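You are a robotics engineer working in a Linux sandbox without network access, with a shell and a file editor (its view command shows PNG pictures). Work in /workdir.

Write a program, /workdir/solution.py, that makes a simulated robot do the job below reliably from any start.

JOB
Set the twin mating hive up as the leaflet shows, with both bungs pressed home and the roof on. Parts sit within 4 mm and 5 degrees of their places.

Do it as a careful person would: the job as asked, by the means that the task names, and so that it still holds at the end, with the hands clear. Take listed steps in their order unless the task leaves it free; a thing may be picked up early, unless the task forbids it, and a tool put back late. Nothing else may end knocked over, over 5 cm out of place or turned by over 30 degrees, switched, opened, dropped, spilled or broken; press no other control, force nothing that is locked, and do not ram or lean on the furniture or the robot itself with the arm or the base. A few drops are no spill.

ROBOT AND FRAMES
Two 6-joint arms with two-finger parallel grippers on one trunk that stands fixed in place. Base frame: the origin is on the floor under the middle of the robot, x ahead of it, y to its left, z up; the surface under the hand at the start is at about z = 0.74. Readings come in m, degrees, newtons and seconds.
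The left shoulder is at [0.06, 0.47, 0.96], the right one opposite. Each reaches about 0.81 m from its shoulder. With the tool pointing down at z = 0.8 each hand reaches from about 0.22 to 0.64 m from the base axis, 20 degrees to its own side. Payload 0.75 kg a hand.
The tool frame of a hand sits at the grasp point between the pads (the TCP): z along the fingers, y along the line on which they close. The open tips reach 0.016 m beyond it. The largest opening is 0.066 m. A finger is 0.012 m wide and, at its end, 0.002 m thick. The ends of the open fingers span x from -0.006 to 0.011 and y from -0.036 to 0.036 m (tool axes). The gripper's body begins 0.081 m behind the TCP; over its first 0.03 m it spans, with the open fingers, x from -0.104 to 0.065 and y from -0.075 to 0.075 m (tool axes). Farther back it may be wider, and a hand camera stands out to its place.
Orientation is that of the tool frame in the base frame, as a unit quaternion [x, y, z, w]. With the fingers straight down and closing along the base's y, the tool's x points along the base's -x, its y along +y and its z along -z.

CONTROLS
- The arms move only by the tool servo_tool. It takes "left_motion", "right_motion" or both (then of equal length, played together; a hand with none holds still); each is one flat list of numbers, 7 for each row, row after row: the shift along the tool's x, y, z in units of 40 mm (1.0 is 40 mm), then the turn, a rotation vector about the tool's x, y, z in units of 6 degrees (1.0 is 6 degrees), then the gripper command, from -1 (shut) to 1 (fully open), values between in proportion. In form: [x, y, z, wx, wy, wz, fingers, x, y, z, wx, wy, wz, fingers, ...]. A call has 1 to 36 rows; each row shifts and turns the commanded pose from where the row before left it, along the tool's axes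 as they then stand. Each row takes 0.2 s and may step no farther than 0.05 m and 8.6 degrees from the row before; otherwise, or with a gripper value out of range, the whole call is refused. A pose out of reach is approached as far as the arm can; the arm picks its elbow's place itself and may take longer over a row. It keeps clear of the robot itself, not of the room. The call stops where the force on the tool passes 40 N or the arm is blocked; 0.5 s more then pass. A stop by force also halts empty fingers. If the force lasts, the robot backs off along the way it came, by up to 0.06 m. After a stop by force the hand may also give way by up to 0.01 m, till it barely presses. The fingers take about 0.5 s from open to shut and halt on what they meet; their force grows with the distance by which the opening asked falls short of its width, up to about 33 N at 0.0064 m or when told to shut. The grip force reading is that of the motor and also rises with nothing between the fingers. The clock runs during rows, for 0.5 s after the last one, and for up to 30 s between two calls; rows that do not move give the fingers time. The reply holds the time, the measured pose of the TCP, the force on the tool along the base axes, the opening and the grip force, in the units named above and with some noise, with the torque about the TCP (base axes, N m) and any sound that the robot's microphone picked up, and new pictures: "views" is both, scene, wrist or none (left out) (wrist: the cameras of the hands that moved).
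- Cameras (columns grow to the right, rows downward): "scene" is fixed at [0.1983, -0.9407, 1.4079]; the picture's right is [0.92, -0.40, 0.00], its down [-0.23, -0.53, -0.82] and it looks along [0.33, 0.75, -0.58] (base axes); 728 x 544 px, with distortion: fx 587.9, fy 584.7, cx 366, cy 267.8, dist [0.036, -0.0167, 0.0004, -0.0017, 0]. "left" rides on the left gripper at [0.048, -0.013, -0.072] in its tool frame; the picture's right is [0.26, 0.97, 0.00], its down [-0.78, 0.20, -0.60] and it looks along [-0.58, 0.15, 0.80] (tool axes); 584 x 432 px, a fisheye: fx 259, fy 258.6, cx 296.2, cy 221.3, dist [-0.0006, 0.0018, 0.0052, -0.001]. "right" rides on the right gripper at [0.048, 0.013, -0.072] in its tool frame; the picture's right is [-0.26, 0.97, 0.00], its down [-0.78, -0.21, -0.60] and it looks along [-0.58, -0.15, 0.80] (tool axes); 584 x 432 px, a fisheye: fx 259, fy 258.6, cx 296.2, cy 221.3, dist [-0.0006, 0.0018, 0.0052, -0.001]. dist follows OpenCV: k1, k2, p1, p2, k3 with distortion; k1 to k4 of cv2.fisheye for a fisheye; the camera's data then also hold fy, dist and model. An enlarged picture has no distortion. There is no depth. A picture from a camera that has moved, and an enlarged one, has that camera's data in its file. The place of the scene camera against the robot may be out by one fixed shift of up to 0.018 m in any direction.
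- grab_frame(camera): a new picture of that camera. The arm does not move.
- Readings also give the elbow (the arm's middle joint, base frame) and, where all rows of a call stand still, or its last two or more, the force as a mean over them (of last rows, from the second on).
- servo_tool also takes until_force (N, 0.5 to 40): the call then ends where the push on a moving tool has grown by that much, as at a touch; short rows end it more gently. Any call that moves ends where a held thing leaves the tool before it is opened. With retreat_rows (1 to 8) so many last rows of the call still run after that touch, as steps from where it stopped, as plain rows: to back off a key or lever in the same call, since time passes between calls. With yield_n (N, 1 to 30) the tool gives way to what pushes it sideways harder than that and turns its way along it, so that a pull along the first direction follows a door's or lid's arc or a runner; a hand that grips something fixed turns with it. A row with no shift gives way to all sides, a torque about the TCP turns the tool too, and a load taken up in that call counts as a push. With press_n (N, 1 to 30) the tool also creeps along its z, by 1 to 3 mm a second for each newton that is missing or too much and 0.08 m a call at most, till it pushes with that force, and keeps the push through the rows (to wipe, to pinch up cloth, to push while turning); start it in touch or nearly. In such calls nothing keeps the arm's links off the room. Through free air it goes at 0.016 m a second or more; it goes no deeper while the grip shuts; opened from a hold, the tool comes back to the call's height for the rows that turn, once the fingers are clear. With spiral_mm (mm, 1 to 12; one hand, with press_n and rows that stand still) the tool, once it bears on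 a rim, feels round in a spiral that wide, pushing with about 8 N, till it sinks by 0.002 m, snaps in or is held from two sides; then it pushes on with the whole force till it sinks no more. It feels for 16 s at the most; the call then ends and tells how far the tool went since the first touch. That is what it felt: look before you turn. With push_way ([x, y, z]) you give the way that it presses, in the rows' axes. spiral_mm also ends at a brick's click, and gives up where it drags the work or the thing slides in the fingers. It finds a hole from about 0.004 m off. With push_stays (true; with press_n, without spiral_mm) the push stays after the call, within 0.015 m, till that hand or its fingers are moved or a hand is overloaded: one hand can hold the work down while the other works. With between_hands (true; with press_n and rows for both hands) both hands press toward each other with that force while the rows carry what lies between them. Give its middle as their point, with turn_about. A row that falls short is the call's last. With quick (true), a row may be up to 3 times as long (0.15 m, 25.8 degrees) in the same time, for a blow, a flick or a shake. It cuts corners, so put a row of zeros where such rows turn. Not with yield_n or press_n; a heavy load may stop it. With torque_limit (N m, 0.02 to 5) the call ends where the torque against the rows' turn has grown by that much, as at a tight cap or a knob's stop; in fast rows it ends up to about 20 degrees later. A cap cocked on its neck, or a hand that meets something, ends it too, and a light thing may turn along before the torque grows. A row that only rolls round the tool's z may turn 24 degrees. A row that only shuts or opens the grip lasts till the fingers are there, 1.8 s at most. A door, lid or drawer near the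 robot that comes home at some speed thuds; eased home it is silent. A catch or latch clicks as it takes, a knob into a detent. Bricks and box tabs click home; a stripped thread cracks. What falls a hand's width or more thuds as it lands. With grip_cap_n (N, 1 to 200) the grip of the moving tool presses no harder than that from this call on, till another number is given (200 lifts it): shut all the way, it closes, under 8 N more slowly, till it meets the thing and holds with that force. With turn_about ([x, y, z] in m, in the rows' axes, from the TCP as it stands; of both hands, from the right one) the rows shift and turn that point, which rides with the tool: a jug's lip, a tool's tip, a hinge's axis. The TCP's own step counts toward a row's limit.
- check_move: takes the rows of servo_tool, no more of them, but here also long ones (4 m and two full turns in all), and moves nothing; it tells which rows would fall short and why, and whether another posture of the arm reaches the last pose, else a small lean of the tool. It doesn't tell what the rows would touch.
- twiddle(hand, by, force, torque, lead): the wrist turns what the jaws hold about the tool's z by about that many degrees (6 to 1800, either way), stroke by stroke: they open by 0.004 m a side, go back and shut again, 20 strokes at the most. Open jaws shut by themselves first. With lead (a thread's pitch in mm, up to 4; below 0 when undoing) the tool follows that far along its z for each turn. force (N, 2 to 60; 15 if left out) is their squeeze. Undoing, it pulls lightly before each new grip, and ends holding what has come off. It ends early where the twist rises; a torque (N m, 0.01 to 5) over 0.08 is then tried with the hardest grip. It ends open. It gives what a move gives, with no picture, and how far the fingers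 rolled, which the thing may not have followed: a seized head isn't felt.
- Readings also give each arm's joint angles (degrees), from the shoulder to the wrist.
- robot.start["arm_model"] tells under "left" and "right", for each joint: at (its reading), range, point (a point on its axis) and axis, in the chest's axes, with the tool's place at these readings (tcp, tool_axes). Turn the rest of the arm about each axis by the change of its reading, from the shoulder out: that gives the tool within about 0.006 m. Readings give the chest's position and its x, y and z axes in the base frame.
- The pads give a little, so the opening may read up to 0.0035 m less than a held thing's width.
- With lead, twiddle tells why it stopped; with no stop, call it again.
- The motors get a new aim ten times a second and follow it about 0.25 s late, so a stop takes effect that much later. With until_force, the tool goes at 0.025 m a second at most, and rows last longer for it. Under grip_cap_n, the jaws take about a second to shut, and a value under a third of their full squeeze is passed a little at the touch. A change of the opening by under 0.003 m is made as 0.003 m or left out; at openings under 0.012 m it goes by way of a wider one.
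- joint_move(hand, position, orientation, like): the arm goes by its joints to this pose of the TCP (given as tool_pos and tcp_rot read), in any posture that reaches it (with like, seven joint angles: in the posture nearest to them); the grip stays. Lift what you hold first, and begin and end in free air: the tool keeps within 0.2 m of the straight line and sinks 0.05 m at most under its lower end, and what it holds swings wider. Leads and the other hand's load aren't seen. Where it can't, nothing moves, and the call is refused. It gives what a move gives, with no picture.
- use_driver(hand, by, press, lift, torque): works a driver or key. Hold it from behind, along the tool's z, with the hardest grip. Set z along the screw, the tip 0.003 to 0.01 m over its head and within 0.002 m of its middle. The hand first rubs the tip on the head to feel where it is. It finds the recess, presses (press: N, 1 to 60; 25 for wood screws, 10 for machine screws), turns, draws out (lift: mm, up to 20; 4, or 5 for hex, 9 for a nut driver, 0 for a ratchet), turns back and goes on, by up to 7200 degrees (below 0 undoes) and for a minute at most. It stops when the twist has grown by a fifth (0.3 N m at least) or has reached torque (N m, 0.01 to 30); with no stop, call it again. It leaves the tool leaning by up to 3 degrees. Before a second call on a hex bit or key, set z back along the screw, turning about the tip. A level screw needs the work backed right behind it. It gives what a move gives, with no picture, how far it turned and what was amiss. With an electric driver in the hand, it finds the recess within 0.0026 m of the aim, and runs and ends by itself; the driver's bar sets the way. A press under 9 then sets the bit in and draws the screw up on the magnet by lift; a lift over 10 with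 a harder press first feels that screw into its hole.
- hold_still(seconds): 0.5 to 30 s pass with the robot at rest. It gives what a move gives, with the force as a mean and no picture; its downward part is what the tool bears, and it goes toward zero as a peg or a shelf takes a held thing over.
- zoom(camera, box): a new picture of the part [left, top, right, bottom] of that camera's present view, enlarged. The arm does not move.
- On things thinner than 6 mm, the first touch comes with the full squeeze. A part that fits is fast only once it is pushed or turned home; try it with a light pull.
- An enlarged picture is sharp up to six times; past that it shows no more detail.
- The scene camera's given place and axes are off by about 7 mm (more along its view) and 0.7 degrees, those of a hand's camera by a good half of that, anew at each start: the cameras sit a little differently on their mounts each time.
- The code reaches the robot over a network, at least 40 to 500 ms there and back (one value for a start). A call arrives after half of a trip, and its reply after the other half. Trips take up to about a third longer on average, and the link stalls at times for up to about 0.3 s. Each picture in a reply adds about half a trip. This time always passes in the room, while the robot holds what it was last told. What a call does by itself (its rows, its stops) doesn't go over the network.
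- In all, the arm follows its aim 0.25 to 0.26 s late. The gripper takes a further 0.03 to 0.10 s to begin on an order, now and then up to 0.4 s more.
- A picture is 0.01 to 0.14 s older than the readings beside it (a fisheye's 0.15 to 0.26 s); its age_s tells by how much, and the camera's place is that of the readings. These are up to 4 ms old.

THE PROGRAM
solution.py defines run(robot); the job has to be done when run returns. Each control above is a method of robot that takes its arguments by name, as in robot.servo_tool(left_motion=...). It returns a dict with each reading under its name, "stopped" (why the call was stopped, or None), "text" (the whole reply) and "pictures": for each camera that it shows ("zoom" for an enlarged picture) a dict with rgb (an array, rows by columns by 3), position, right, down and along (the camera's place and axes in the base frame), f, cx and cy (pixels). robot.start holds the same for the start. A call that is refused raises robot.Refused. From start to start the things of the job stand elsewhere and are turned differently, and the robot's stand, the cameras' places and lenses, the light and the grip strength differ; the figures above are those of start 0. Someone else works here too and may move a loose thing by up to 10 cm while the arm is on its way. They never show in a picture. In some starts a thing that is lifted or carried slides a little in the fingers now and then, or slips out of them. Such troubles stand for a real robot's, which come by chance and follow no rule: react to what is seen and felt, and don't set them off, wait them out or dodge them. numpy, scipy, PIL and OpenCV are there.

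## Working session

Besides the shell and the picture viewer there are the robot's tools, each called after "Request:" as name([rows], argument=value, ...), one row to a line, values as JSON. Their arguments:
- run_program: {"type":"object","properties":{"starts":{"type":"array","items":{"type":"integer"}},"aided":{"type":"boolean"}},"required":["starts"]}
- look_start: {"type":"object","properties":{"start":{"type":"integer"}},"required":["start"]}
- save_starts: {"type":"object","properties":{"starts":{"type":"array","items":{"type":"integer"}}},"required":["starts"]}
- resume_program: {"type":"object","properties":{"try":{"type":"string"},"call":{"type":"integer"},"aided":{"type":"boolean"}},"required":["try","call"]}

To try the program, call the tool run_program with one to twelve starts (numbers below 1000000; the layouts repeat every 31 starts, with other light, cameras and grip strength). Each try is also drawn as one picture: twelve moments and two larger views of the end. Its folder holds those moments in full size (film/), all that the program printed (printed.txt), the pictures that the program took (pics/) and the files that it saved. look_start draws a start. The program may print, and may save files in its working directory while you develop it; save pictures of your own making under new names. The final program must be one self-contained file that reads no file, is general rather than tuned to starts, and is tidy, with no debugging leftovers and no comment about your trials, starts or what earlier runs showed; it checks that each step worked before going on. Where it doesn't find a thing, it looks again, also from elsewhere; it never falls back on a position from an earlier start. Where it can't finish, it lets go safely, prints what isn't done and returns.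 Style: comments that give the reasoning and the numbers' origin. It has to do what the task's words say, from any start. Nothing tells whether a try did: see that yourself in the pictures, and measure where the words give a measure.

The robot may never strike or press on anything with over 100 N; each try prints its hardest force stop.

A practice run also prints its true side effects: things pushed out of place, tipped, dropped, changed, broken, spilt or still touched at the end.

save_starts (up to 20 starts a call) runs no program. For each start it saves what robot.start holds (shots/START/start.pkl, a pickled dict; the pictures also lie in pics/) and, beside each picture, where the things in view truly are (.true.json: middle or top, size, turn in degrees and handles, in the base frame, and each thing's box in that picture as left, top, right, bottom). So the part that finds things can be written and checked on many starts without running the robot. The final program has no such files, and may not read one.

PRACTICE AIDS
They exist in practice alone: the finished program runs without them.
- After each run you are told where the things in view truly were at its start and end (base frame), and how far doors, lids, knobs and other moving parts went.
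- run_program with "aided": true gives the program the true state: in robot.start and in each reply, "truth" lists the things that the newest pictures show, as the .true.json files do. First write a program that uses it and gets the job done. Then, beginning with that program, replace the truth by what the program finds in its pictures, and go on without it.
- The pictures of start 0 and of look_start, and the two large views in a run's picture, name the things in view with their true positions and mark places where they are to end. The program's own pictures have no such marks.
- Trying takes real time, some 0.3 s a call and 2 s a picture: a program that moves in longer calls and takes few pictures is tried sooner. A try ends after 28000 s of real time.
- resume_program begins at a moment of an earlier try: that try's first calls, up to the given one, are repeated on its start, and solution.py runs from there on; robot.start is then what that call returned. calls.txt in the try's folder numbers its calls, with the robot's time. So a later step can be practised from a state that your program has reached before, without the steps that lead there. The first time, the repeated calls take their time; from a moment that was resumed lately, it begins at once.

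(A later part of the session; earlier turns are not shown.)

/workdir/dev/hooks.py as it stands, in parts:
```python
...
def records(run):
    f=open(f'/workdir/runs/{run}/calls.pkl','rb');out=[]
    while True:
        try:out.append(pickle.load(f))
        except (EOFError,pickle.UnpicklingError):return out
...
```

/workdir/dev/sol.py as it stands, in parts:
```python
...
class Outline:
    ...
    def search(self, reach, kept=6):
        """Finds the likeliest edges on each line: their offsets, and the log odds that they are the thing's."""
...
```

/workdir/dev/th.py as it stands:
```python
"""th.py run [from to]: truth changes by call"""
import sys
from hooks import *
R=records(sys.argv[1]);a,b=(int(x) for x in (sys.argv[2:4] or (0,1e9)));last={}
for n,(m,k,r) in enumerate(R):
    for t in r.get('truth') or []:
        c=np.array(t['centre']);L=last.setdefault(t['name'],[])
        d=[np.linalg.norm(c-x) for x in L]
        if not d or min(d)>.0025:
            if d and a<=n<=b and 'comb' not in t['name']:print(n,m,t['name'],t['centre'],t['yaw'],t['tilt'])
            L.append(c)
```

```bash
cd /workdir && sed -n 1,206p src/20_shapes.py
```

```text
# ---------------------------------------------------------------------------------------------
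# The things' shapes, as unions of convex pieces.  All sizes are in mm; they were measured by
# fitting the pieces' edges to enlarged pictures taken from several sides.
# ---------------------------------------------------------------------------------------------

TABLE_Z = 0.74
# The bench's edges shift against the robot by some centimetres; it surely covers this much.
SURE_BENCH = np.array([[0.26, -0.6], [0.92, 0.52]])
BENCH, GREEN, WOOD, BROWN, CORK, WAX, WHITE, YELLOW, SLATE, METAL, DARK, OTHER, BLUE = range(13)


def block(x0, x1, y0, y1, z0, z1, paint, bevel=(0, 0)):
    """A box; bevel takes so much off its top at x0 and at x1, and twice as much off its sides."""
    side = [(x0, z0), (x1, z0), (x0, z1 - 2 * bevel[0]), (x0 + bevel[0], z1),
            (x1, z1 - 2 * bevel[1]), (x1 - bevel[1], z1)]
    return prism(side, y0, y1, paint)


def prism(outline, y0, y1, paint):
    """A convex outline in x and z, drawn out along y."""
    return [(np.array([(x, y, z) for x, z in outline for y in (y0, y1)], float), paint)]


def drum(rings, paint, sides=24):
    """A round piece from its (radius, height) rings."""
    angles = np.arange(sides) * 2 * np.pi / sides
    return [(np.array([(r * np.cos(a), r * np.sin(a), z) for r, z in rings for a in angles]), paint)]


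def mirrored(pieces, axes):
    """The pieces together with their mirror images along the named axes."""
    for axis in axes:
        flip = np.where(np.arange(3) == "xyz".index(axis), -1, 1)
        pieces = pieces + [(corners * flip, paint) for corners, paint in pieces]
    return pieces


def shifted(pieces, x=0, y=0, z=0):
    return [(corners + [x, y, z], paint) for corners, paint in pieces]


class Shape:
    """Convex pieces, prepared for ray casting, for edge matching and for distance queries."""

    def __init__(self, pieces, solid=None, edges=None):
        planes, owner, paints, spans = [], [], [], []
        for index, (corners, paint) in enumerate(pieces):
            hull = ConvexHull(corners)
            faces = hull.equations[np.unique(hull.equations.round(4) + 0.0, axis=0, return_index=True)[1]]
            corners = corners[hull.vertices]
            on = abs(corners @ faces[:, :3].T + faces[:, 3]) < 1e-3
            # Two corners that share two faces span an edge.
            spans += [sorted((tuple(corners[i]), tuple(corners[j])))
                      for i, j in zip(*np.nonzero(np.triu(on.astype(int) @ on.T >= 2, 1)))]
            planes.append(faces)
            owner += [index] * len(faces)
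            paints += [paint] * len(faces)
        planes = np.vstack(planes)
        self.normals, self.offsets = planes[:, :3], -planes[:, 3] * MM
        self.owner, self.paints = np.array(owner), np.array(paints)
        self.starts = np.flatnonzero(np.diff(self.owner, prepend=-1))

        # Every edge gets a point each millimetre; those buried between pieces can never be seen.
        points, tangents = [np.zeros((0, 3))], [np.zeros((0, 3))]
        for a, b in np.array(spans if edges is None else edges):
            count = max(1, round(np.linalg.norm(b - a)))
            points.append(a + np.outer((np.arange(count) + 0.5) / count, b - a))
            tangents.append(np.tile(unit(b - a), (count, 1)))
        points, tangents = np.vstack(points), np.vstack(tangents)
        across = unit(np.cross(tangents, [0.48, 0.6, 0.64]))
        ring = [np.cos(a) * across + np.sin(a) * np.cross(tangents, across) for a in np.arange(8) * np.pi / 4]
        exposed = ~np.all([self.contains((points + 0.2 * d) * MM) for d in ring], axis=0)
        keep = np.sort(np.unique(points[exposed].round(1), axis=0, return_index=True)[1])
        self.points, self.tangents = points[exposed][keep] * MM, tangents[exposed][keep]
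        # Golden-ratio ranks: the points below any rank lie evenly along every edge.
        self.ranks = np.arange(len(keep)) * 0.6180339887 % 1

        # Probes, some 20 mm apart along the edges, stand for the thing where it may bump into others.
        probes = [np.linspace(a, b, 2 + int(np.linalg.norm(b - a) / 20)) for a, b in np.array(spans)]
        self.probes = np.unique(np.vstack(probes).round(1), axis=0) * MM

        # Samples lie inside the pieces, the more in one the larger it is.
        rng, sizes = np.random.default_rng(0), np.array([ConvexHull(corners).area for corners, _ in pieces])
        self.samples = np.array([rng.dirichlet(np.full(len(pieces[i][0]), 2 / len(pieces[i][0]))) @ pieces[i][0] * MM
                                 for i in rng.choice(len(pieces), 80, p=sizes / sizes.sum())])

        self.pieces = pieces
        every = np.vstack([corners for corners, _ in pieces]) * MM
        hull = ConvexHull(every)
        self.hull = every[hull.vertices]
        # It lies steady on those facets of its hull over which its weight hangs; likelier on the larger ones.
        weight = np.average([corners.mean(0) * MM for corners, _ in pieces], 0, [ConvexHull(c).volume for c, _ in pieces])
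        triangles, ups = every[hull.simplices] - weight, -hull.equations[:, :3]
        areas = np.einsum("ijk,ik->ij", np.cross(triangles, np.roll(triangles, 1, 1)), ups)
        steady = abs(areas.sum(1)) > 0.999 * abs(areas).sum(1)
        odds = (ups[steady] @ ups.T > 0.999) @ abs(areas.sum(1))
        level = unit(triangles[:, 1] - triangles[:, 0])
        self.rests, self.rest_odds = np.stack([level, np.cross(ups, level), ups], 1)[steady], odds / odds.sum()
        self.low, self.high = every.min(0), every.max(0)
        self.centre, self.radius = (self.low + self.high) / 2, np.linalg.norm(self.high - self.low) / 2
        self.corners = np.array(list(itertools.product(*zip(self.low, self.high))))
        solid = [corners * MM for corners, _ in solid or pieces]
        self.box_middles = np.array([(c.max(0) + c.min(0)) / 2 for c in solid], np.float32)
        self.box_halves = np.array([(c.max(0) - c.min(0)) / 2 for c in solid], np.float32)

    def contains(self, points):
        outside = points @ self.normals.T - self.offsets
        return (np.maximum.reduceat(outside, self.starts, axis=1) < 0).any(1)

    def cast(self, origin, rays):
        """Inverse distance (0 for a miss) and face of the first hit of rays from one origin.

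        The inverse distance to a plane is linear in the ray, so one product gives them all: a
        ray is inside a piece behind its last front plane and before its first back plane.
        """
        room = self.offsets - self.normals @ origin
        room[abs(room) < 1e-9] = 1e-9
        front = room < 0
        seen = np.add.reduceat(front, self.starts)[self.owner] > 0
        slopes = (self.normals / room[:, None]).astype(np.float32)
        rays = rays.astype(np.float32).T
        faces, backs = np.flatnonzero(front), np.flatnonzero(~front & seen)
        if not len(faces):
            return np.zeros(rays.shape[1]), np.zeros(rays.shape[1], int)
        first = np.flatnonzero(np.diff(self.owner[faces], prepend=-1))
        back_first = np.flatnonzero(np.diff(self.owner[backs], prepend=-1))
        entries, exits = slopes[faces] @ rays, slopes[backs] @ rays
        best, face = np.zeros(rays.shape[1], np.float32), np.zeros(rays.shape[1], int)
        for a, b, c, d in zip(first, [*first[1:], len(faces)], back_first, [*back_first[1:], len(backs)]):
            enter = entries[a:b].min(0)
            hit = np.flatnonzero((enter > best) & (enter > exits[c:d].max(0)))
            best[hit], face[hit] = enter[hit], faces[a + entries[a:b, hit].argmin(0)]
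        return best, face

    def distance(self, points):
        """Distance of points from the thing's solid boxes; negative inside."""
        best = np.full(len(points), np.inf, np.float32)
        points = np.ascontiguousarray(points.T, np.float32)
        for middle, half in zip(self.box_middles, self.box_halves):
            beyond = abs(points - middle[:, None]) - half[:, None]
            outside = np.sqrt((np.maximum(beyond, 0) ** 2).sum(0))
            np.minimum(best, outside + np.minimum(beyond.max(0), 0), out=best)
        return best


# The hive's frame: x along its length, the front with the entrances towards -y, z = 0 below.
FRAME_SLOTS, FEEDER_SLOTS = (-59, -24, 24, 59), (-95.5, 95.5)
ENTRANCES, COVER_PLACES = (-60, 60), (-62.5, 62.5)
FLOOR, LEDGE, RIM = 10, 102, 115
# Things that come on a stand are looked for together with it.
GROUPS = {"full rack": [("rack", (0, 0, 0))] + [("frame", (0, y, 14)) for y in (-72, -24, 24, 72)],
          "standing divider": [("divider stand", (0, 0, 0)), ("divider", (0, 0, 8))]}


def make_shapes():
    runner = block(21, 26, -76, -72, FLOOR, 42, METAL) + block(16, 26, -78.5, -76, FLOOR, 42, METAL)
    liner = (block(3.5, 134, 60, 67, FLOOR, LEDGE, WOOD) + block(111.5, 134, 60, 67, LEDGE, RIM, WOOD, (2, 0))
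             + sum((block(a, b, 60, 67, LEDGE, RIM, WOOD, (2, 2))
                    for a, b in ((3.5, 12), (36, 47), (71, 79.5))), []))
    floor = block(-134, 134, -92, 72, 0, FLOOR, GREEN)
    ends = mirrored(block(122, 134, -60, 60, FLOOR, RIM, GREEN) + block(134, 149, -60, 60, 86, 100, GREEN), "x")
    hive = Shape(
        floor + ends + mirrored(liner, "xy") + mirrored(shifted(mirrored(runner, "x"), ENTRANCES[1]), "x")
        + mirrored(block(-134, 134, 67, 72, FLOOR, RIM, GREEN) + block(-3.5, 3.5, 64, 67, FLOOR, RIM, WOOD), "y"),
        floor + ends + mirrored(block(-134, 134, 60, 72, FLOOR, RIM, GREEN), "y")
        + mirrored(shifted(mirrored(block(16, 26, -78.5, -72, FLOOR, 42, METAL), "x"), ENTRANCES[1]), "x"))

    top_bar = block(-66, 66, -11, 11, 83, 90, WOOD)
    frame = Shape(top_bar + block(-46, 46, -7, 7, 0, 6, WOOD) + block(-46, 46, -0.8, 0.8, 6, 83, WAX)
                  + mirrored(block(46, 52, -9, 9, 0, 83, WOOD), "x"))

    lugs = mirrored(block(52, 66, -15, 15, 73, 80, WHITE), "x")
    feeder = Shape(lugs + block(-52, 52, -16, 16, 0, 2.5, WHITE) + mirrored(block(-52, 52, 13.5, 16, 2.5, 80, WHITE), "y")
                   + mirrored(block(49.5, 52, -13.5, 13.5, 2.5, 80, WHITE), "x"),
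                   lugs + block(-52, 52, -16, 16, 0, 80, WHITE))

    # The slide's back lies in y = 0; its tab stands out towards -y.
    tab = block(-6, 6, -23.3, -3, 37, 55, YELLOW)
    slide = Shape(tab + block(-20, 20, -3, 0, 26, 55, YELLOW)
                  + mirrored(prism([(13, 0), (18, 0), (20, 2), (20, 26), (13, 26)], -3, 0, YELLOW), "x")
                  + sum((block(-13, 13, -3, 0, z, z + 3.1, YELLOW) for z in (4.3, 11.55, 18.8)), []),
                  tab + block(-20, 20, -3, 0, 0, 55, YELLOW))

    board = block(-61.2, 61.2, -70.5, 70.5, 4.5, 10, WOOD) + mirrored(
        block(40, 52, -50, 50, 10, 23.5, WOOD) + block(48.5, 56.5, -58, 58, 0, 4.5, WOOD), "x")
    shapes = {
        "hive": hive, "frame": frame, "feeder": feeder, "slide": slide,
        "divider": Shape(block(-63.5, 63.5, -3, 3, 0, 104, BROWN)),
        "cover": Shape(board + drum([(12.5, 9.9), (12.5, 10.05)], BROWN), board),
        "bung": Shape(drum([(11.5, 0), (12, 6)], CORK) + drum([(17.5, 6), (17.5, 19)], CORK)),
        "roof": Shape(block(-145, 145, -83, 83, 0, 46, GREEN) + block(-145, 145, -83, 83, 46, 47, SLATE)
                      + block(-60, 60, -10, 10, 47, 69, WOOD)),
        "rack": Shape(block(-69, 69, -98, 98, 0, 8, BROWN) + mirrored(block(56, 68, 74, 90, 8, 84, BROWN), "xy")
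                      + mirrored(block(56, 68, -90, 90, 84, 97, BROWN), "x")),
        "divider stand": Shape(block(-50, 50, -12, 12, 0, 8, BROWN) + mirrored(block(-35, 35, 3.5, 11.5, 8, 28.5, BROWN), "y")),
        "slide stand": Shape(block(-41, 41, -39, 39, 0, 8, BROWN) + mirrored(
            block(19, 28, -22, 22, 8, 28.5, BROWN) + block(32.5, 41, -22, 22, 8, 28.5, BROWN), "x")),
        "leaflet": Shape(prism([(0, 2), (150, 266), (153, 264), (4, 2)], -203, 203, WHITE) + block(0, 195, -203, 203, 0, 2, WHITE),
                         sum((block(15 * i, 195, -203, 203, 0, 26.6 * (i + 1), WHITE) for i in range(10)), [])),
        "flask": Shape(drum([(38, 0), (38, 190), (32, 204)], BLUE) + drum([(33, 204), (33, 258)], DARK)),
    }
    for whole, parts in GROUPS.items():
        shapes[whole] = Shape(sum((shifted(shapes[kind].pieces, *place) for kind, place in parts), []))
    return shapes
```

```bash
cd /workdir && cat > /tmp/a.py <<'E'
import sys;sys.path.insert(0,'/workdir/dev')
import hooks,numpy as np,sol
R=hooks.records('032_start43')
for n in range(227,248):
    m,k,r=R[n]
    if m=='zoom':continue
    rows=np.reshape(k.get('left_motion',np.zeros(7)),(-1,7))
    print(n,m,'g%.2f'%rows[-1,6],len(rows),np.round(r['left_tool_pos'],4),'w',r['left_grip_width'],'gf',r['left_gripper_force'],r['left_wrist_force'],r['left_wrist_torque'],[ (t['centre'],t['tilt']) for t in r.get('truth',[]) if 'twin' in t['name']])
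E
python /tmp/a.py; grep -h -A3 "LETGO" runs/03[0-2]*/log.txt | grep -A2 "w3[01]\.\|w2[0-2]\." | grep glide | awk '{print $3,$4,$5}' | sed 's/miss(//;s/)//' | awk '{printf "%s ", $3} END{print ""}' | cut -c1-2500
```

```text
227 servo_tool g-1.00 4 [0.4933 0.0658 0.8772] w 0.031 gf 33.2 [-5.9, 5.5, -0.4] [-0.08, -0.15, 0.07] [([0.396, 0.03, 0.797], 0)]
228 servo_tool g-1.00 7 [0.4946 0.0635 0.8729] w 0.031 gf 32.6 [-0.4, 0.1, 4.4] [-0.15, 0.16, -0.11] [([0.396, 0.03, 0.797], 0)]
229 servo_tool g-1.00 9 [0.494  0.0655 0.8685] w 0.031 gf 33.2 [6.2, -5.2, 3.0] [-0.26, 0.04, -0.08] [([0.396, 0.03, 0.797], 0)]
230 servo_tool g-1.00 5 [0.4941 0.0671 0.8586] w 0.031 gf 32.6 [-5.9, 4.5, 6.2] [-0.17, -0.25, 0.04] [([0.396, 0.03, 0.797], 0)]
233 servo_tool g0.12 3 [0.4938 0.0678 0.8559] w 0.0369 gf 0.0 [0.5, -1.0, 6.4] [0.14, -0.07, -0.03] [([0.398, 0.031, 0.797], 0)]
234 servo_tool g0.12 9 [0.4895 0.0776 0.8574] w 0.0371 gf 0.4 [9.6, -7.6, -6.6] [-0.23, -0.1, 0.21] [([0.396, 0.036, 0.797], 0)]
235 servo_tool g0.12 7 [0.4857 0.0935 0.8589] w 0.0371 gf 0.9 [4.9, -6.0, -9.9] [-0.25, -0.34, 0.34] [([0.391, 0.055, 0.798], 0)]
239 servo_tool g0.27 3 [0.4844 0.093  0.861 ] w 0.0421 gf 0.4 [4.1, -4.3, -7.7] [-0.03, -0.32, 0.22] [([0.392, 0.056, 0.799], 1)]
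240 servo_tool g0.27 6 [0.4783 0.0911 0.8685] w 0.042 gf 0.0 [5.4, -6.9, -13.3] [-0.18, -0.44, 0.33] [([0.385, 0.061, 0.803], 2)]
241 servo_tool g0.27 5 [0.4853 0.0963 0.8758] w 0.042 gf 0.2 [10.0, -8.6, -14.8] [-0.02, -0.51, 0.09] [([0.393, 0.07, 0.806], 4)]
242 servo_tool g0.27 4 [0.4861 0.0962 0.8746] w 0.042 gf 0.3 [20.5, -14.8, -13.8] [-0.02, -0.1, -0.1] [([0.394, 0.07, 0.806], 4)]
243 servo_tool g0.27 4 [0.4852 0.0965 0.8725] w 0.0422 gf 0.9 [0.0, -0.4, -3.6] [-0.01, 0.05, 0.06] [([0.393, 0.069, 0.804], 3)]
244 hold_still g0.00 1 [0.4852 0.0965 0.8723] w 0.0423 gf 0.9 [0.8, -0.8, -4.0] [0.08, 0.06, 0.0] [([0.393, 0.069, 0.804], 3)]
245 servo_tool g0.58 3 [0.4849 0.0963 0.8721] w 0.0524 gf 0.9 [1.1, 0.4, -1.2] [0.05, 0.05, 0.02] [([0.395, 0.068, 0.803], 2)]
246 servo_tool g0.58 9 [0.487  0.104  0.8802] w 0.0522 gf 0.0 [1.1, -2.3, -2.4] [-0.09, -0.07, 0.04] [([0.397, 0.066, 0.802], 3)]
247 servo_tool g0.58 7 [0.4901 0.1144 0.8966] w 0.0522 gf 0.1 [1.2, -0.7, -3.4] [-0.07, -0.11, 0.02] [([0.397, 0.066, 0.802], 3)]
-6.7 -6.1 -1.1 -1.2 -1.7 -1.8 -3.0 -2.8 -6.4 -5.3 0.1 -0.6 -14.1 -15.5 -15.2 -15.2 -1.5 -1.0 0.5 -2.9 0.7 1.1 -3.2 -6.0 -1.0 -1.2 -4.0 -4.8 -0.5 -2.0 -2.1 -7.3 1.1 1.1 -1.7 -2.1 -4.4 -3.4 -2.9 -1.0 -1.2 -0.4 -3.7 -0.8 -1.5 -0.5 -0.3 -3.2 -4.7 -5.8 -2.6 -3.1 -5.9 -3.8 1.7 -1.1 0.8 -1.1 -2.9 -3.9 -1.0 -0.0 -3.5 -4.0 -0.1 0.3 -1.6 -2.2 -0.4 -5.0 -0.8 -0.6 0.3 0.4 -1.2 -2.9 -0.5 -0.8 0.9 -2.8 -1.4 -1.7 -0.5 -0.3 -0.6 -4.7 -10.5 -14.2 -3.4 -3.4 -0.1 -1.1 -0.6 -2.6 -1.1 -3.6 -1.3 -3.3 -4.5 -4.6 -2.3 -0.6 1.2 -0.5 0.4 -1.2 -4.0 -2.9 -0.3 -0.8 -0.8 -1.5 0.6 -2.8 -1.3 0.5 0.3 -3.8 -0.4 -2.7 -1.1 -1.6 -0.7 -0.8 -2.1 -5.2 -0.7 -1.6 -4.7 -0.6 0.1 -1.6 -0.4 -4.4 -2.3 -3.9 -1.3 -4.8 -2.1 -0.6 -6.3 -12.0 -1.0 -1.4 -1.1 -4.4 -5.5 -4.7 -0.1 -0.4 -2.8 -3.5 0.1 1.1 -1.4 -3.9 1.1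 -1.7 0.3 -0.2 1.7 -1.6 -1.8 -2.1 -6.7 -5.8 -1.2 -1.1 -2.2 -3.5 -0.9 -3.1 -1.0 -1.3 -1.2 0.9 -9.0 -9.0 -17.3 -27.0 -2.1 -1.8 -3.9 -4.4 -3.4 -4.9 -4.1 -5.1 0.2 -1.6 -2.3 -2.7 -0.6 0.3 -1.7 -2.3 -1.3 -2.5 -1.4 -4.2 1.3 0.8 -1.4 -3.5 1.2 -1.7 -1.7 -2.5 -2.9 -5.9 -0.7 -1.5 -1.8 -1.7 
```

```bash
cd /workdir && sed -n 100,142p src/30_arms.py; sed -n 120,200p dev/hooks.py
```

```text
def strain(angles, leeway=0.0):
    """How awkward postures are: 0 well inside the joints' ranges, some units near their ends, infinite beyond."""
    room = np.minimum(angles - LOWEST, HIGHEST - angles)
    cost = (np.maximum(1 - room / (18 * DEG), 0) ** 2).sum(-1) * 3
    # The wrist keeps off the arm's own pedestal.
    return np.where((room > -leeway).all(-1) & (wrist_reach(angles) > 0.17), cost, np.inf)


FAR = 0.03      # clearance beyond this is not told apart


def clearances(frames, probes, obstacles):
    """For the bench and each obstacle, and for each of a stack of poses: how far the probes stay off.

    Each probe has x, y, z and a margin of its own.
    """
    points = apply(frames, probes[:, :3]).astype(np.float32)
    rooms = [(np.minimum(points[..., 2] - TABLE_Z, FAR) - probes[:, 3]).min(-1)]
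    for shape, M in obstacles:
        local = (points - M[:3, 3].astype(np.float32)) @ M[:3, :3].astype(np.float32)
        near = ((local > shape.low - FAR) & (local < shape.high + FAR)).all(-1)
        room = np.full(near.shape, FAR, np.float32)
        room[near] = np.minimum(shape.distance(local[near]), FAR)
        rooms.append((room - probes[:, 3]).min(-1))
    return np.array(rooms)


def clearance(frames, probes, obstacles):
    return clearances(frames, probes, obstacles).min(0)


# Seen from above, a thing is told by how far it reaches in each of these directions.
COMPASS = turn(2, np.arange(144) * np.pi / 72)[:, :, 0].astype(np.float32)


def footprint(points):
    return (points.astype(np.float32) @ COMPASS.T).max(-2)


def ground_gap(a, b):
    """The gap between two footprints; negative where they overlap."""
    return -(a + np.roll(b, len(COMPASS) // 2, -1)).min(-1)
    return w
Recorder.base=0;Replay.base=0
def install2():
    M=sol.Mover;H=sol.Handler;F=sol.Fitter
    def tl(s,h):
        a=s.arms[h];return 'q'+f1(np.degrees(a.angles),0)+' F'+f1(a.force,0)+' w%.1f'%(a.opening*1000)
    def ms(s,h,tool,point=sol.PINCH):
        o,a=s.miss(h,tool,point);return 'miss'+f1(o*1000)+' %.1f'%np.degrees(a)
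    trace_call(M,'travel',after=lambda s,r,h,tool,*a,**k:f'  travel #{s.robot.n} {h} '+ms(s,h,tool)+' '+tl(s,h))
    trace_call(M,'glide',after=lambda s,r,h,tool,pace=0,point=sol.PINCH,*a,**k:f'    glide #{s.robot.n} '+ms(s,h,tool,point)+' F'+f1(s.arms[h].force,0))
    trace_call(H,'reach_for',before=lambda s,h,n,g,wd:f'REACH #{s.robot.n} {h} {n} pinch'+f1(sol.apply(g,sol.PINCH)*1000,0)+' w%.0f'%(wd*1000)+' tilt%.0f'%np.degrees(np.arccos(-(s.pose(n)@g)[2,2]))+' '+truth_error(s,n))
    trace_call(H,'grip',after=lambda s,r,h,n,g:f' GRIP #{s.robot.n} {n} '+tl(s,h))
    trace_call(H,'let_go',before=lambda s,h,*a,**k:f' LETGO #{s.robot.n} '+tl(s,h))
    trace_call(F,'watch',after=lambda s,r,h,n,*a,**k:f'  watch #{s.robot.n} {n} '+seat_off(s,n)[:40]+' TRUE '+true_off(s,n))
    trace_call(M,'press',before=lambda s,h,*a,**k:s.__dict__.__setitem__('_p',s.pose(h)) or f'    press{a} sway{"sway" in k}',after=lambda s,r,h,*a,**k:f'      #{s.robot.n} moved'+f1((s.pose(h)-s._p)[:3,3]*1000)+' F'+f1(s.arms[h].force,0)+(' '+seat_off(s,s.arms[h].load)[:40] if s.arms[h].load else ''))
    trace_call(F,'check_seat',after=lambda s,r,n,*a:f' CHECK #{s.robot.n} {n} '+seat_off(s,n)+' TRUE '+true_off(s,n))
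    trace_call(F,'check_seat',before=lambda s,n,*a:f'  (before check '+seat_off(s,n)[:40])
    trace_call(F,'vote',after=lambda s,r,p,n,seat:f'   vote #{s.robot.n} {p.camera} {n} {r} '+' '.join('s%.2f/%.2f n%d'%(m.support,m.score,m.count) for m in s._m))
    trace_call(F,'audit',after=lambda s,r,k:f'AUDIT #{s.robot.n} {k} {s.unchecked}')
    trace_call(M,'nudge',before=lambda s,h,o:f'   nudge {h} '+f1(o*1000,0))
    trace_call(sol.Seeker,'close_up',after=lambda s,r,n:f'CLOSEUP #{s.robot.n} {n} {r}')
    trace_call(F,'set_in',before=lambda s,h,n,seat:f'SET {h} {n} '+f1(seat.local[:3,3]*1000,0)+' t=%.0f'%s.robot.last.get('t',0))
    trace_call(H,'put_down',before=lambda s,h,*a:f'PUTDOWN {h} {s.arms[h].load}')
    trace_call(H,'draw_out',before=lambda s,n:f'DRAWOUT {n}')
    trace_call(H,'touch_down',before=lambda s,h,n,t:f' TOUCH {h} {n} tilt%.0f'%np.degrees(np.arccos(-(s.pose(n)@t)[2,2]))+f1(sol.apply(t,sol.FINGERTIP)*1000))
    trace_call(sol.Looker,'lose',before=lambda s,n,**k:f' LOSE #{s.robot.n} {n} '+truth_error(s,n))
    trace_call(sol.Seeker,'confirm',before=lambda s,n:f'CONFIRM #{s.robot.n} {n} '+truth_error(s,n))
    trace_call(sol.Seeker,'seek',before=lambda s,w,*a:f'SEEK {w}')
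    trace_call(sol.Siter,'plan_site',after=lambda s,r:f'SITE {len(r[0])} from '+show(r[0][0])+' to '+show(r[0][-1])+f' {r[1]}')
    trace_call(sol.Siter,'haul',before=lambda s,h,p:f'HAUL {h} {len(p)}',after=lambda s,r,h,p:' hauled '+show(s.pose('hive'))+truth_error(s,'hive'))
    trace_call(sol.Builder,'refit',after=lambda s,r,h:f' REFIT {r}')
    trace_call(H,'put_down_blind',before=lambda s,h:f'BLIND {h}')
    f=sol.Builder.step
    def step(s):
        checkpoint(s,'step  real %.0f cpu %.0f'%(time.time()-T0,time.process_time()))
        try:return f(s)
        except (sol.Trouble,s.robot.Refused) as e:log(f'TROUBLE #{s.robot.n} {e}');raise
        except Exception:
            import traceback;log('CRASH',traceback.format_exc());raise
    sol.Builder.step=step
    trace_call(H,'pass_on',before=lambda s,h,*a:f'PASS from {h}')
    trace_call(sol.Looker,'weigh_front',after=lambda s,r,p:f'   front {s.front_odds:.0f} '+truth_error(s,'hive'))
VIEWF=[None]
def install3():
    def dump(s,pic):
        if VIEWF[0] is None:VIEWF[0]=open('views.pkl','wb')
        pickle.dump(dict(n=s.robot.n,cam=pic.camera,V=s.pose(pic.camera+' camera'),things={n:s.pose(n) for n in s.things},hands={h:(s.pose(h),a.opening) for h,a in s.arms.items()}),VIEWF[0]);VIEWF[0].flush()
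    def shot(s,r,*a,**k):s._pic=r
    wrap_method(sol.World,'shoot',shot)
    wrap_method(sol.Looker,'look',lambda s,r,*a,**k:dump(s,s.__dict__.pop('_pic')))
    wrap_method(sol.Fitter,'vote',lambda s,r,*a,**k:dump(s,s.__dict__.pop('_pic')));wrap_method(sol.Fitter,'audit',lambda s,r,*a,**k:dump(s,s.__dict__.pop('_pic')))
    wrap_method(sol.Looker,'discover',lambda s,r,*a,**k:s.__dict__.pop('_pic',None))
def views(run):
    f=open(f'/workdir/runs/{run}/views.pkl','rb');R=records(run);out={}
    while True:
        try:v=pickle.load(f)
        except (EOFError,pickle.UnpicklingError):return out
        v['rec']=R[v['n']][2];out[v['n']]=v
```

```bash
cd /workdir && cat > /tmp/b.py <<'E'
import glob,re
rows=[]
for f in sorted(glob.glob('runs/02[6-9]*/log.txt')+glob.glob('runs/03*/log.txt')):
    L=open(f).read().split('\n')
    for i,l in enumerate(L):
        if l.startswith(' LETGO'):
            j=i-1
            if 'watch' in L[j] and ('feeder' in L[j] or 'frame' in L[j]):
                g=[x for x in L[i+1:i+5] if 'glide' in x][:2]
                if len(g)<2:continue
                z=float(re.search(r'off\(\S+ \S+ (\S+?)\)',L[j])[1])
                m=[re.search(r'miss\((\S+) (\S+) (\S+)\).*F\((\S+) (\S+) (\S+)\)',x).groups() for x in g]
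                rows.append((f[5:16],L[j].split()[1],L[j].split()[2],z,float(m[0][2]),m[0][5],float(m[1][2]),m[1][5],re.search(r'F\((.*?)\)',l)[1]))
import numpy as np
for k in('feeder','frame'):
    z=np.array([r[3] for r in rows if r[2]==k]);print(k,len(z),np.percentile(z,[0,5,10,25,50,75,90,100]))
for r in rows:
    if r[4]<-6 or r[3]<1.2:print(r)
E
python /tmp/b.py
```

```text
feeder 46 [-0.8   -0.475 -0.15   1.65   4.3    5.3    7.1    7.9  ]
frame 85 [-1.   -0.48  0.44  2.5   4.2   5.3   6.6   8.1 ]
('026_start2/', '#295', 'frame', -0.4, -8.3, '-1', -7.5, '-3', '-2 -1 7')
('026_start3/', '#167', 'feeder', -0.4, -2.3, '-3', -1.4, '-2', '1 1 4')
('026_start5/', '#195', 'feeder', -0.8, -3.1, '-3', -3.0, '-3', '1 -2 9')
('030_start32', '#266', 'feeder', -0.7, -6.7, '-2', -6.1, '-0', '-1 1 8')
('030_start32', '#436', 'frame', -0.0, -6.4, '-2', -5.3, '-1', '-0 1 4')
('030_start34', '#197', 'feeder', 5.8, -14.1, '-2', -15.5, '-2', '2 -2 2')
('030_start34', '#225', 'feeder', 0.1, -15.2, '-2', -15.2, '-2', '5 -2 6')
('030_start34', '#354', 'frame', -1.0, -3.2, '-2', -6.0, '-2', '1 -0 6')
('030_start36', '#196', 'feeder', 0.3, -4.0, '-2', -4.8, '-1', '-1 1 9')
('030_start36', '#249', 'frame', -0.5, -2.1, '-1', -7.3, '-3', '-2 3 5')
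('030_start41', '#307', 'frame', -0.5, -4.7, '-3', -5.8, '-3', '2 -2 11')
('030_start49', '#199', 'feeder', -0.3, -5.9, '-2', -3.8, '-2', '3 -2 10')
('031_start35', '#218', 'feeder', 0.6, 0.9, '-3', -2.8, '-3', '0 -0 2')
('031_start35', '#324', 'frame', 1.4, -10.5, '-3', -14.2, '-3', '2 -3 4')
('031_start42', '#211', 'feeder', -0.0, 0.3, '-2', -3.8, '-2', '-1 -2 2')
('031_start42', '#330', 'frame', -0.7, -2.1, '-1', -5.2, '-2', '-0 2 6')
('032_start33', '#220', 'feeder', 0.8, -6.3, '-3', -12.0, '-3', '-2 3 4')
('032_start33', '#306', 'frame', 0.2, -5.5, '-2', -4.7, '-2', '-1 1 4')
('032_start40', '#173', 'feeder', 7.3, -6.7, '-2', -5.8, '-3', '1 -2 1')
('032_start40', '#228', 'frame', 0.1, -2.2, '-2', -3.5, '-1', '-0 0 5')
('032_start43', '#194', 'feeder', 6.6, -9.0, '-3', -9.0, '-3', '1 -5 2')
('032_start43', '#232', 'feeder', -0.5, -17.3, '-7', -27.0, '-10', '-6 4 6')
('032_start43', '#312', 'frame', 0.8, -3.9, '-2', -4.4, '-2', '2 -1 5')
('032_start43', '#347', 'frame', 0.9, -3.4, '-4', -4.9, '-4', '-1 -0 5')
('032_start44', '#265', 'frame', 0.8, -1.4, '-2', -4.2, '-2', '-1 1 1')
('032_start46', '#273', 'frame', -0.5, -2.9, '-3', -5.9, '-1', '0 1 6')
```

```bash
cd /workdir && cat > /tmp/b.py <<'E'
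import glob,re,collections
rows=[]
for f in sorted(glob.glob('runs/02[3-9]*/log.txt')+glob.glob('runs/03*/log.txt')):
    L=open(f).read().split('\n')
    for i,l in enumerate(L):
        if l.startswith(' LETGO'):
            g=[x for x in L[i+1:i+5] if 'glide' in x][:2]
            if len(g)<2:continue
            m=[[float(v) for v in re.search(r'miss\((\S+) (\S+) (\S+)\).*F\((\S+) (\S+) (\S+)\)',x).groups()] for x in g]
            what=[x for x in L[:i] if x.startswith(('SET','PUTDOWN','HAUL','BLIND'))][-1:]
            rows.append((f[5:16],l.split()[1],what[0][:22] if what else '',m[0][2],m[0][5],m[1][2],m[1][5]))
print(len(rows),sorted(collections.Counter(r[4] for r in rows).items()))
for r in rows:
    if r[4]<-4 or r[3]<-10 or r[6]<-4:print(r)
E
python /tmp/b.py
```

```text
408 [(-7.0, 1), (-4.0, 48), (-3.0, 128), (-2.0, 167), (-1.0, 53), (0.0, 10), (2.0, 1)]
('025_start12', '#364', 'PUTDOWN right slide 2', -14.9, -3.0, -13.4, -4.0)
('025_start13', '#310', 'SET right bung 2 (0 0 ', -15.6, -1.0, -15.9, -2.0)
('026_start7/', '#358', 'SET right slide 2 (60 ', -3.8, -4.0, -4.4, -5.0)
('026_start9/', '#99', 'HAUL right 11', -10.6, -2.0, -2.7, -1.0)
('030_start34', '#197', 'SET left feeder 2 (-96', -14.1, -2.0, -15.5, -2.0)
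('030_start34', '#225', 'SET left feeder 1 (96 ', -15.2, -2.0, -15.2, -2.0)
('030_start34', '#456', 'SET right slide 2 (-60', -16.0, -4.0, -19.4, -2.0)
('030_start49', '#495', 'SET right bung 2 (0 0 ', -13.5, -1.0, -14.6, -1.0)
('030_start49', '#565', 'SET right bung 1 (0 0 ', -13.0, 0.0, -13.2, 0.0)
('031_start35', '#324', 'SET left frame 2 (-24 ', -10.5, -3.0, -14.2, -3.0)
('031_start45', '#553', 'SET right bung 1 (0 0 ', -16.6, -3.0, -18.0, -2.0)
('032_start43', '#232', 'SET left feeder 1 (96 ', -17.3, -7.0, -27.0, -10.0)
```

```bash
cd /workdir && dev/hl 032_start44 330 | cut -c1-2500; dev/seg 032_start44 368 386 | cut -c1-200
```

```text
032_start44 #331L:slide1 set OK. #369R:slide2 [#380 R arm row 4 (R): force on tool passed its lim] #385R:slide2 pass #397L:slide2 set OK. #433L:cover2 set OK. #463R:cover1 set OK. #488R:bung2 [#492 roof is not where it was] seek ?roof #504R:bung1 set OK. touch <snap> OK. #564R:bung2 set ~ OK. touch <snap> [#611 bung 2 does not sit R] #616L:bung2 set [#630 cover 2 is not where it was] putdown seek ?cover2 ?cover2 #661L:cover2 set OK. #687L:bung2 [#690 bung 2 is not where it was] seek ?bung2 OK. #711R:roof set ~ OK. [#743 slide 1 is not where it was] seek ?slide1 #758L:slide1 putdown #779L:slide1 set OK. END real 2678 cpu 219 MEM 598.368
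  travel #369 left miss(-2.3 -0.8 8.2) 0.4 q(71 -46 134 -4 62 1) F(2 2 1) w27.8
REACH #369 right slide 2 pinch(-15 -2 31) w3 tilt52 err(2 7 -0) yaw-4 tilt87/90
  travel #371 right miss(-1.5 -2.0 3.4) 0.9 q(19 37 104 31 84 72) F(-1 -1 2) w22.9
   track #372 right slide stand True s0.63/0.13 n450 s0.62/0.12 n450 d (-0.1 -1.8 0.5) (0.0 0.3 -0.1)
   track #372 right slide 2 True s0.62/0.14 n216 s0.73/0.38 n233 d (0.0 0.5 -1.4) (0.8 1.4 0.1)
    glide #373 miss(3.2 0.3 1.1) 0.7 F(5 2 8)
   track #374 right slide 2 True s0.60/0.13 n255 s0.65/0.31 n269 d (-0.4 0.5 -0.5) (1.1 0.8 -0.1)
    glide #375 miss(-3.4 -0.1 -0.9) 0.5 F(3 1 -4)
    glide #376 miss(-0.9 -0.8 0.2) 0.4 F(-3 -0 2)
    glide #377 miss(8.1 0.9 4.1) 2.1 F(5 1 15)
    glide #378 miss(4.9 1.8 3.2) 1.9 F(10 4 26)
    glide #379 miss(4.1 1.9 3.3) 1.8 F(12 4 35)
  STOP #380 stopped in row 4 (right hand): the force on the tool passed its limit at 43 N (the readings are from after the stop); the commanded pose is now the measured o
TROUBLE #380 the right arm stopped: stopped in row 4 (right hand): the force on the tool passed its limit at 43 N (the readings are from after the stop); the commanded po
    glide #383 miss(0.9 1.0 1.6) 0.5 F(0 1 -3)
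    glide #384 miss(2.4 -0.2 2.6) 0.5 F(1 0 -3)
CHECKPOINT 384 step  real 1259 cpu 108
   track #385 scene roof True s0.03/-2.15 n201 s0.06/-2.09 n194 s0.46/-0.15 n188 d (0.3 42.1 0.0) (0.0 -0.0 1.1)
   track #385 scene hive True s0.71/0.96 n450 s0.73/0.99 n450 d (0.0 0.0 -0.0) (0.0 -0.0 0.0)
   track #385 scene cover 1 True s0.84/1.55 n209 s0.83/1.54 n209 d (-0.0 -0.0 -0.0) (-0.0 0.0 0.0)
   track #385 scene cover 2 True s0.87/1.60 n230 d (0.0 -0.0 -0.0) (0.0 0.0 0.0)
   track #385 scene slide 2 True s0.80/1.16 n59 s0.83/1.25 n60 d (-0.1 -0.0 -0.0) (-0.0 0.0 -0.1)
REACH #385 right slide 2 pinch(-15 -2 31) w3 tilt55 err(3 4 -1) yaw0 tilt89/90
```

```bash
cd /workdir && cat > /tmp/b.py <<'E'
import glob,re,collections
n=0
for f in sorted(glob.glob('runs/02[6-9]*/log.txt')+glob.glob('runs/03*/log.txt')):
    L=open(f).read().split('\n');ctx=''
    for i,l in enumerate(L):
        if l.startswith(('REACH','SET',' TOUCH','PUTDOWN','HAUL',' GRIP',' LETGO','TROUBLE','CHECKPOINT')):ctx=l[:48]
        if 'glide #' in l:
            n+=1
            v=[float(x) for x in re.search(r'miss\((\S+) (\S+) (\S+)\).*F\((\S+) (\S+) (\S+)\)',l).groups()]
            if (v[5]>12 or v[3]**2+v[4]**2>17**2) and not ctx.startswith(('HAUL',' TOUCH')):print(f[5:16],ctx[:34],l.strip()[6:])
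print(n)
E
python /tmp/b.py | cut -c1-120 | tail -70
```

```text
026_start3/ REACH #448 left divider pinch(36 0 #456 miss(2.9 -3.6 15.6) 1.8 F(-2 1 19)
028_start7/ SET right slide 1 (-60 -72 10) t=1 #77 miss(-8.0 8.0 -1.7) 1.3 F(-6 -6 14)
028_start7/ SET right slide 1 (-60 -72 10) t=1 #79 miss(-9.0 9.9 -0.7) 0.8 F(-3 -2 16)
031_start39 REACH #36 right cover 2 pinch(-46  #44 miss(11.9 0.4 18.2) 3.0 F(-9 -14 25)
031_start42 REACH #31 right cover 1 pinch(46 0 #40 miss(2.0 2.7 3.0) 0.6 F(2 3 13)
031_start42 REACH #31 right cover 1 pinch(46 0 #41 miss(0.5 3.4 2.3) 1.2 F(4 6 13)
031_start45 REACH #325 left slide 2 pinch(0 -1 #333 miss(-9.1 -6.2 13.7) 2.6 F(-5 12 15)
032_start40 SET right slide 2 (-60 -72 10) t=7 #374 miss(-7.3 7.5 -1.9) 1.0 F(-4 -6 14)
032_start43 REACH #238 left frame 3 pinch(0 0  #242 miss(1.7 3.3 -10.5) 1.0 F(20 -15 -14)
032_start44 REACH #369 right slide 2 pinch(-15 #377 miss(8.1 0.9 4.1) 2.1 F(5 1 15)
032_start44 REACH #369 right slide 2 pinch(-15 #378 miss(4.9 1.8 3.2) 1.9 F(10 4 26)
032_start44 REACH #369 right slide 2 pinch(-15 #379 miss(4.1 1.9 3.3) 1.8 F(12 4 35)
032_start46 REACH #387 right slide 1 pinch(0 - #394 miss(-0.4 1.5 1.4) 0.5 F(-6 -2 16)
5575
```

```bash
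cd /workdir && dev/seg 032_start44 575 632 | grep -v "track\|CHECKPOINT" | cut -c1-170
```

```text
  travel #575 right miss(-0.1 -1.7 10.1) 0.6 q(50 49 52 -5 35 6) F(-4 -6 -0) w32.9
  watch #576 bung 2 off(-0.9 -1.0 39.9)(0.8 -0.5 0.0) sd(0.4 TRUE (-0 1 1)t0
    glide #577 miss(0.2 0.1 2.3) 0.4 F(-0 0 2)
  watch #579 bung 2 off(0.2 -0.5 16.9)(-0.3 -0.4 0.0) sd(0.2 TRUE (-0 1 1)t0
    glide #580 miss(0.9 -0.5 -1.6) 0.1 F(0 -1 1)
    glide #581 miss(0.0 0.2 1.7) 0.2 F(1 1 2)
    press(2,) swayTrue
      #582 moved(0.6 0.7 -2.2) F(0 -1 5) off(1.0 -0.8 1.6)(-0.9 0.6 0.0) sd(0.5 0
  watch #584 bung 2 off(0.6 -0.5 1.6)(-0.6 0.7 0.0) sd(0.2 0 TRUE (-0 1 1)t0
 LETGO #584 q(50 51 56 -5 27 7) F(0 -1 5) w32.9
    glide #586 miss(-0.2 -1.2 -4.9) 0.9 F(6 6 -1)
    glide #587 miss(-1.2 -1.7 -5.0) 0.7 F(5 7 -1)
  (before check off(0.6 -0.5 1.6)(-0.6 0.7 0.0) sd(1.5 1
   vote #588 right bung 2 1 s0.76/1.17 n108 s0.81/1.26 n109 s0.80/1.26 n109
   vote #589 scene bung 2 1 s0.95/1.89 n198 s0.96/1.96 n189 s0.96/1.88 n201
 CHECK #589 bung 2 off(-0.2 0.4 1.5)(1.2 -0.1 0.0) sd(0.2 0.2 0.2)(0.2 0.2 0.7) TRUE (-0 1 1)t0
 TOUCH left bung 2 tilt15(0.0 -0.0 19.0)
  travel #590 right miss(1.1 2.1 9.5) 0.4 q(-45 -20 109 -2 62 -1) F(2 -2 1) w40.0
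  travel #593 left miss(-2.5 0.1 1.8) 0.6 q(-37 48 43 -10 76 -134) F(-7 5 -0) w0.0
    glide #595 miss(-0.6 -0.5 1.5) 0.3 F(0 0 2)
    glide #596 miss(0.7 0.1 1.3) 0.4 F(0 -1 7)
    press(2,) swayFalse
      #597 moved(-0.2 0.1 0.3) F(-2 1 3)
    press(np.float64(26.65514133699704),) swayFalse
  NOTE #598 heard: snap
      #598 moved(-0.7 1.7 -2.1) F(4 -5 30)
   nudge left (2 -11 22)
    glide #599 miss(-2.2 10.9 -22.3) 2.7 F(-11 7 23)
    glide #600 miss(-1.1 9.5 -21.5) 3.0 F(-6 5 1)
    glide #601 miss(-1.6 1.7 -20.3) 1.8 F(3 -3 -1)
    glide #602 miss(-0.1 -0.4 0.1) 0.3 F(6 -4 -1)
   nudge left (0 0 30)
    glide #603 miss(-0.8 0.5 -2.6) 0.1 F(2 -1 -3)
  (before check off(-0.1 0.4 1.5)(1.1 -0.2 0.0) sd(0.2 0
   vote #605 left bung 2 -1 s0.91/1.88 n68 s1.00/2.35 n64 s0.98/2.27 n63
   vote #606 scene bung 2 -1 s0.90/1.65 n198 s0.88/1.68 n189 s0.97/2.18 n140
  travel #609 left miss(-1.3 0.1 6.7) 0.4 q(-20 50 47 -45 96 34) F(-0 0 1) w50.0
CLOSEUP #610 bung 2 left
   vote #611 left bung 2 1 s0.98/1.34 n84 s0.94/1.30 n80 s0.92/1.32 n78
TROUBLE #611 the bung 2 does not sit right
    glide #614 miss(-0.0 -0.6 0.6) 0.2 F(-7 2 -0)
    glide #615 miss(0.1 -0.2 -0.5) 0.1 F(-9 2 -1)
REACH #616 left bung 2 pinch(0 0 14) w35 tilt15 err(3 7 -0) tilt1/0
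  travel #618 left miss(0.0 1.9 6.1) 0.4 q(-43 46 44 6 79 150) F(6 -6 0) w44.8
    glide #620 miss(0.8 -1.9 2.6) 0.9 F(1 -2 1)
    glide #622 miss(-0.5 0.1 -2.3) 0.3 F(1 1 -1)
    glide #623 miss(-0.1 -0.9 3.3) 0.5 F(-4 4 0)
    glide #624 miss(0.3 0.3 -1.7) 0.1 F(2 -3 1)
 GRIP #625 bung 2 q(-43 51 46 6 71 149) F(-0 -1 2) w32.9
   nudge left (0 0 25)
    glide #626 miss(-0.1 -0.0 -2.1) 0.4 F(1 -1 -3)
SET left bung 2 (0 0 4) t=0
  travel #628 left miss(0.3 -1.1 7.8) 0.5 q(-43 49 43 7 76 149) F(8 -8 -0) w32.9
 LOSE #630 cover 2 err(3 7 -38) yaw0 tilt0/1
TROUBLE #630 the cover 2 is not where it was
   nudge left (0 0 25)
```

```bash
cd /workdir && dev/seg 032_start44 603 617 | grep -v "CHECKPOINT\|glide\|travel" | cut -c1-170 | head -30; python dev/th.py 032_start44 560 616 | cut -c1-200 | tail; cat dev/ov.py | head -30
```

```text
  (before check off(-0.1 0.4 1.5)(1.1 -0.2 0.0) sd(0.2 0
   track #605 left hive True s0.95/2.35 n120 d (0.8 -0.3 0.5) (-0.1 -0.2 0.0)
   track #605 left cover 2 True s0.85/1.78 n450 d (-1.1 -0.3 0.3) (-0.0 -0.2 -0.2)
   vote #605 left bung 2 -1 s0.91/1.88 n68 s1.00/2.35 n64 s0.98/2.27 n63
   track #606 scene hive True s0.81/1.73 n396 s0.79/1.65 n385 d (-0.0 -0.0 0.0) (-0.0 -0.0 -0.0)
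   track #606 scene cover 2 True s0.96/1.87 n450 d (-0.0 -0.0 0.0) (0.0 0.0 -0.0)
   vote #606 scene bung 2 -1 s0.90/1.65 n198 s0.88/1.68 n189 s0.97/2.18 n140
   track #607 scene hive True s0.86/1.78 n450 d (0.0 -0.0 -0.0) (0.0 -0.0 -0.0)
CLOSEUP #610 bung 2 left
   track #611 left hive True s0.88/1.96 n317 d (-0.2 0.2 0.2) (-0.0 -0.1 0.0)
   track #611 left cover 2 True s0.91/1.79 n418 d (-0.6 -0.2 -0.1) (0.1 -0.2 0.0)
   vote #611 left bung 2 1 s0.98/1.34 n84 s0.94/1.30 n80 s0.92/1.32 n78
   track #611 left bung 2 False s0.20/-1.42 n82 s0.18/-1.42 n82 s0.45/-0.32 n86
   track #611 scene bung 2 True s1.00/1.36 n38 d (-0.3 0.5 0.2) (0.4 0.5 -0.7)
   track #611 left bung 2 True s0.96/1.48 n85 d (-0.1 0.1 -1.0) (-0.1 1.3 1.6)
TROUBLE #611 the bung 2 does not sit right
   track #616 scene hive True s0.75/1.17 n312 s0.76/1.20 n311 d (0.0 0.0 -0.0) (0.0 -0.0 0.0)
   track #616 scene roof True s0.98/2.29 n247 d (0.1 0.0 -0.0) (-0.0 0.0 -0.0)
REACH #616 left bung 2 pinch(0 0 14) w35 tilt15 err(3 7 -0) tilt1/0
572 servo_tool cork bung [0.584, -0.196, 0.773] -154.0 3
574 servo_tool cork bung [0.508, 0.043, 0.958] 168.0 2
575 servo_tool cork bung [0.526, 0.062, 0.904] 167.0 1
577 servo_tool cork bung [0.526, 0.064, 0.881] 168.0 1
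580 servo_tool cork bung [0.526, 0.063, 0.873] 168.0 1
581 servo_tool cork bung [0.525, 0.063, 0.868] 167.0 1
598 servo_tool cork bung [0.526, 0.063, 0.865] 166.0 1
"""overlay: ov.py run n [n...]  -> v/a.png"""
import sys;sys.path.insert(0,'/workdir/dev')
from vt import *
from hooks import *
def overlay(v,size=584,lines=True):
    d=decode(v['rec'])['pictures']['zoom'];pic=Picture(d,v['cam']);k=size/d['rgb'].shape[0]
    im=cv2.resize(np.clip(d['rgb']*1.2,0,255).astype(np.uint8),None,fx=k,fy=k,interpolation=cv2.INTER_AREA if k<1 else cv2.INTER_CUBIC)
    bodies=[(SH[kind_of(n)],M) for n,M in v['things'].items()]+[b for T,w in v['hands'].values() for b in fingers(T,w)]
    for sh,M in bodies if lines else []:
        P=apply(inverse(v['V'])@M,sh.points);P=P[P[:,2]>.02];u=pic.project(P);ok=pic.inside(u);P,u=P[ok],u[ok]
        if not len(P):continue
        dd=np.max([trace(bodies,v['V'],pic.rays(u+e))[0] for e in([.02,.01],[-.02,-.01],[.01,-.02],[-.01,.02])],0)
        u=np.rint((u[dd>P[:,2]-.0004]+.5)*k-.5).astype(int);im[u[:,1],u[:,0]]=(0,255,255)
    cv2.putText(im,f"{v['n']} {v['cam']}",(4,14),0,.5,(255,255,255),1);return im
def sheet(ims,path='/workdir/v/a.png',width=1500):
    rows=[[]]
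    for im in ims:
        if sum(i.shape[1] for i in rows[-1])+im.shape[1]>width:rows.append([])
        rows[-1].append(im)
    rows=[np.hstack(r) for r in rows if r];W=max(r.shape[1] for r in rows)
    cv2.imwrite(path,np.vstack([np.pad(r,((0,0),(0,W-r.shape[1]),(0,0))) for r in rows])[...,::-1])
if __name__=='__main__':
    V=views(sys.argv[1]);size=int(os.environ.get('S',480))
    sheet([overlay(V[min(V,key=lambda n:abs(n-int(a.rstrip('r'))))],size,not a.endswith('r')) for a in sys.argv[2:]])
```

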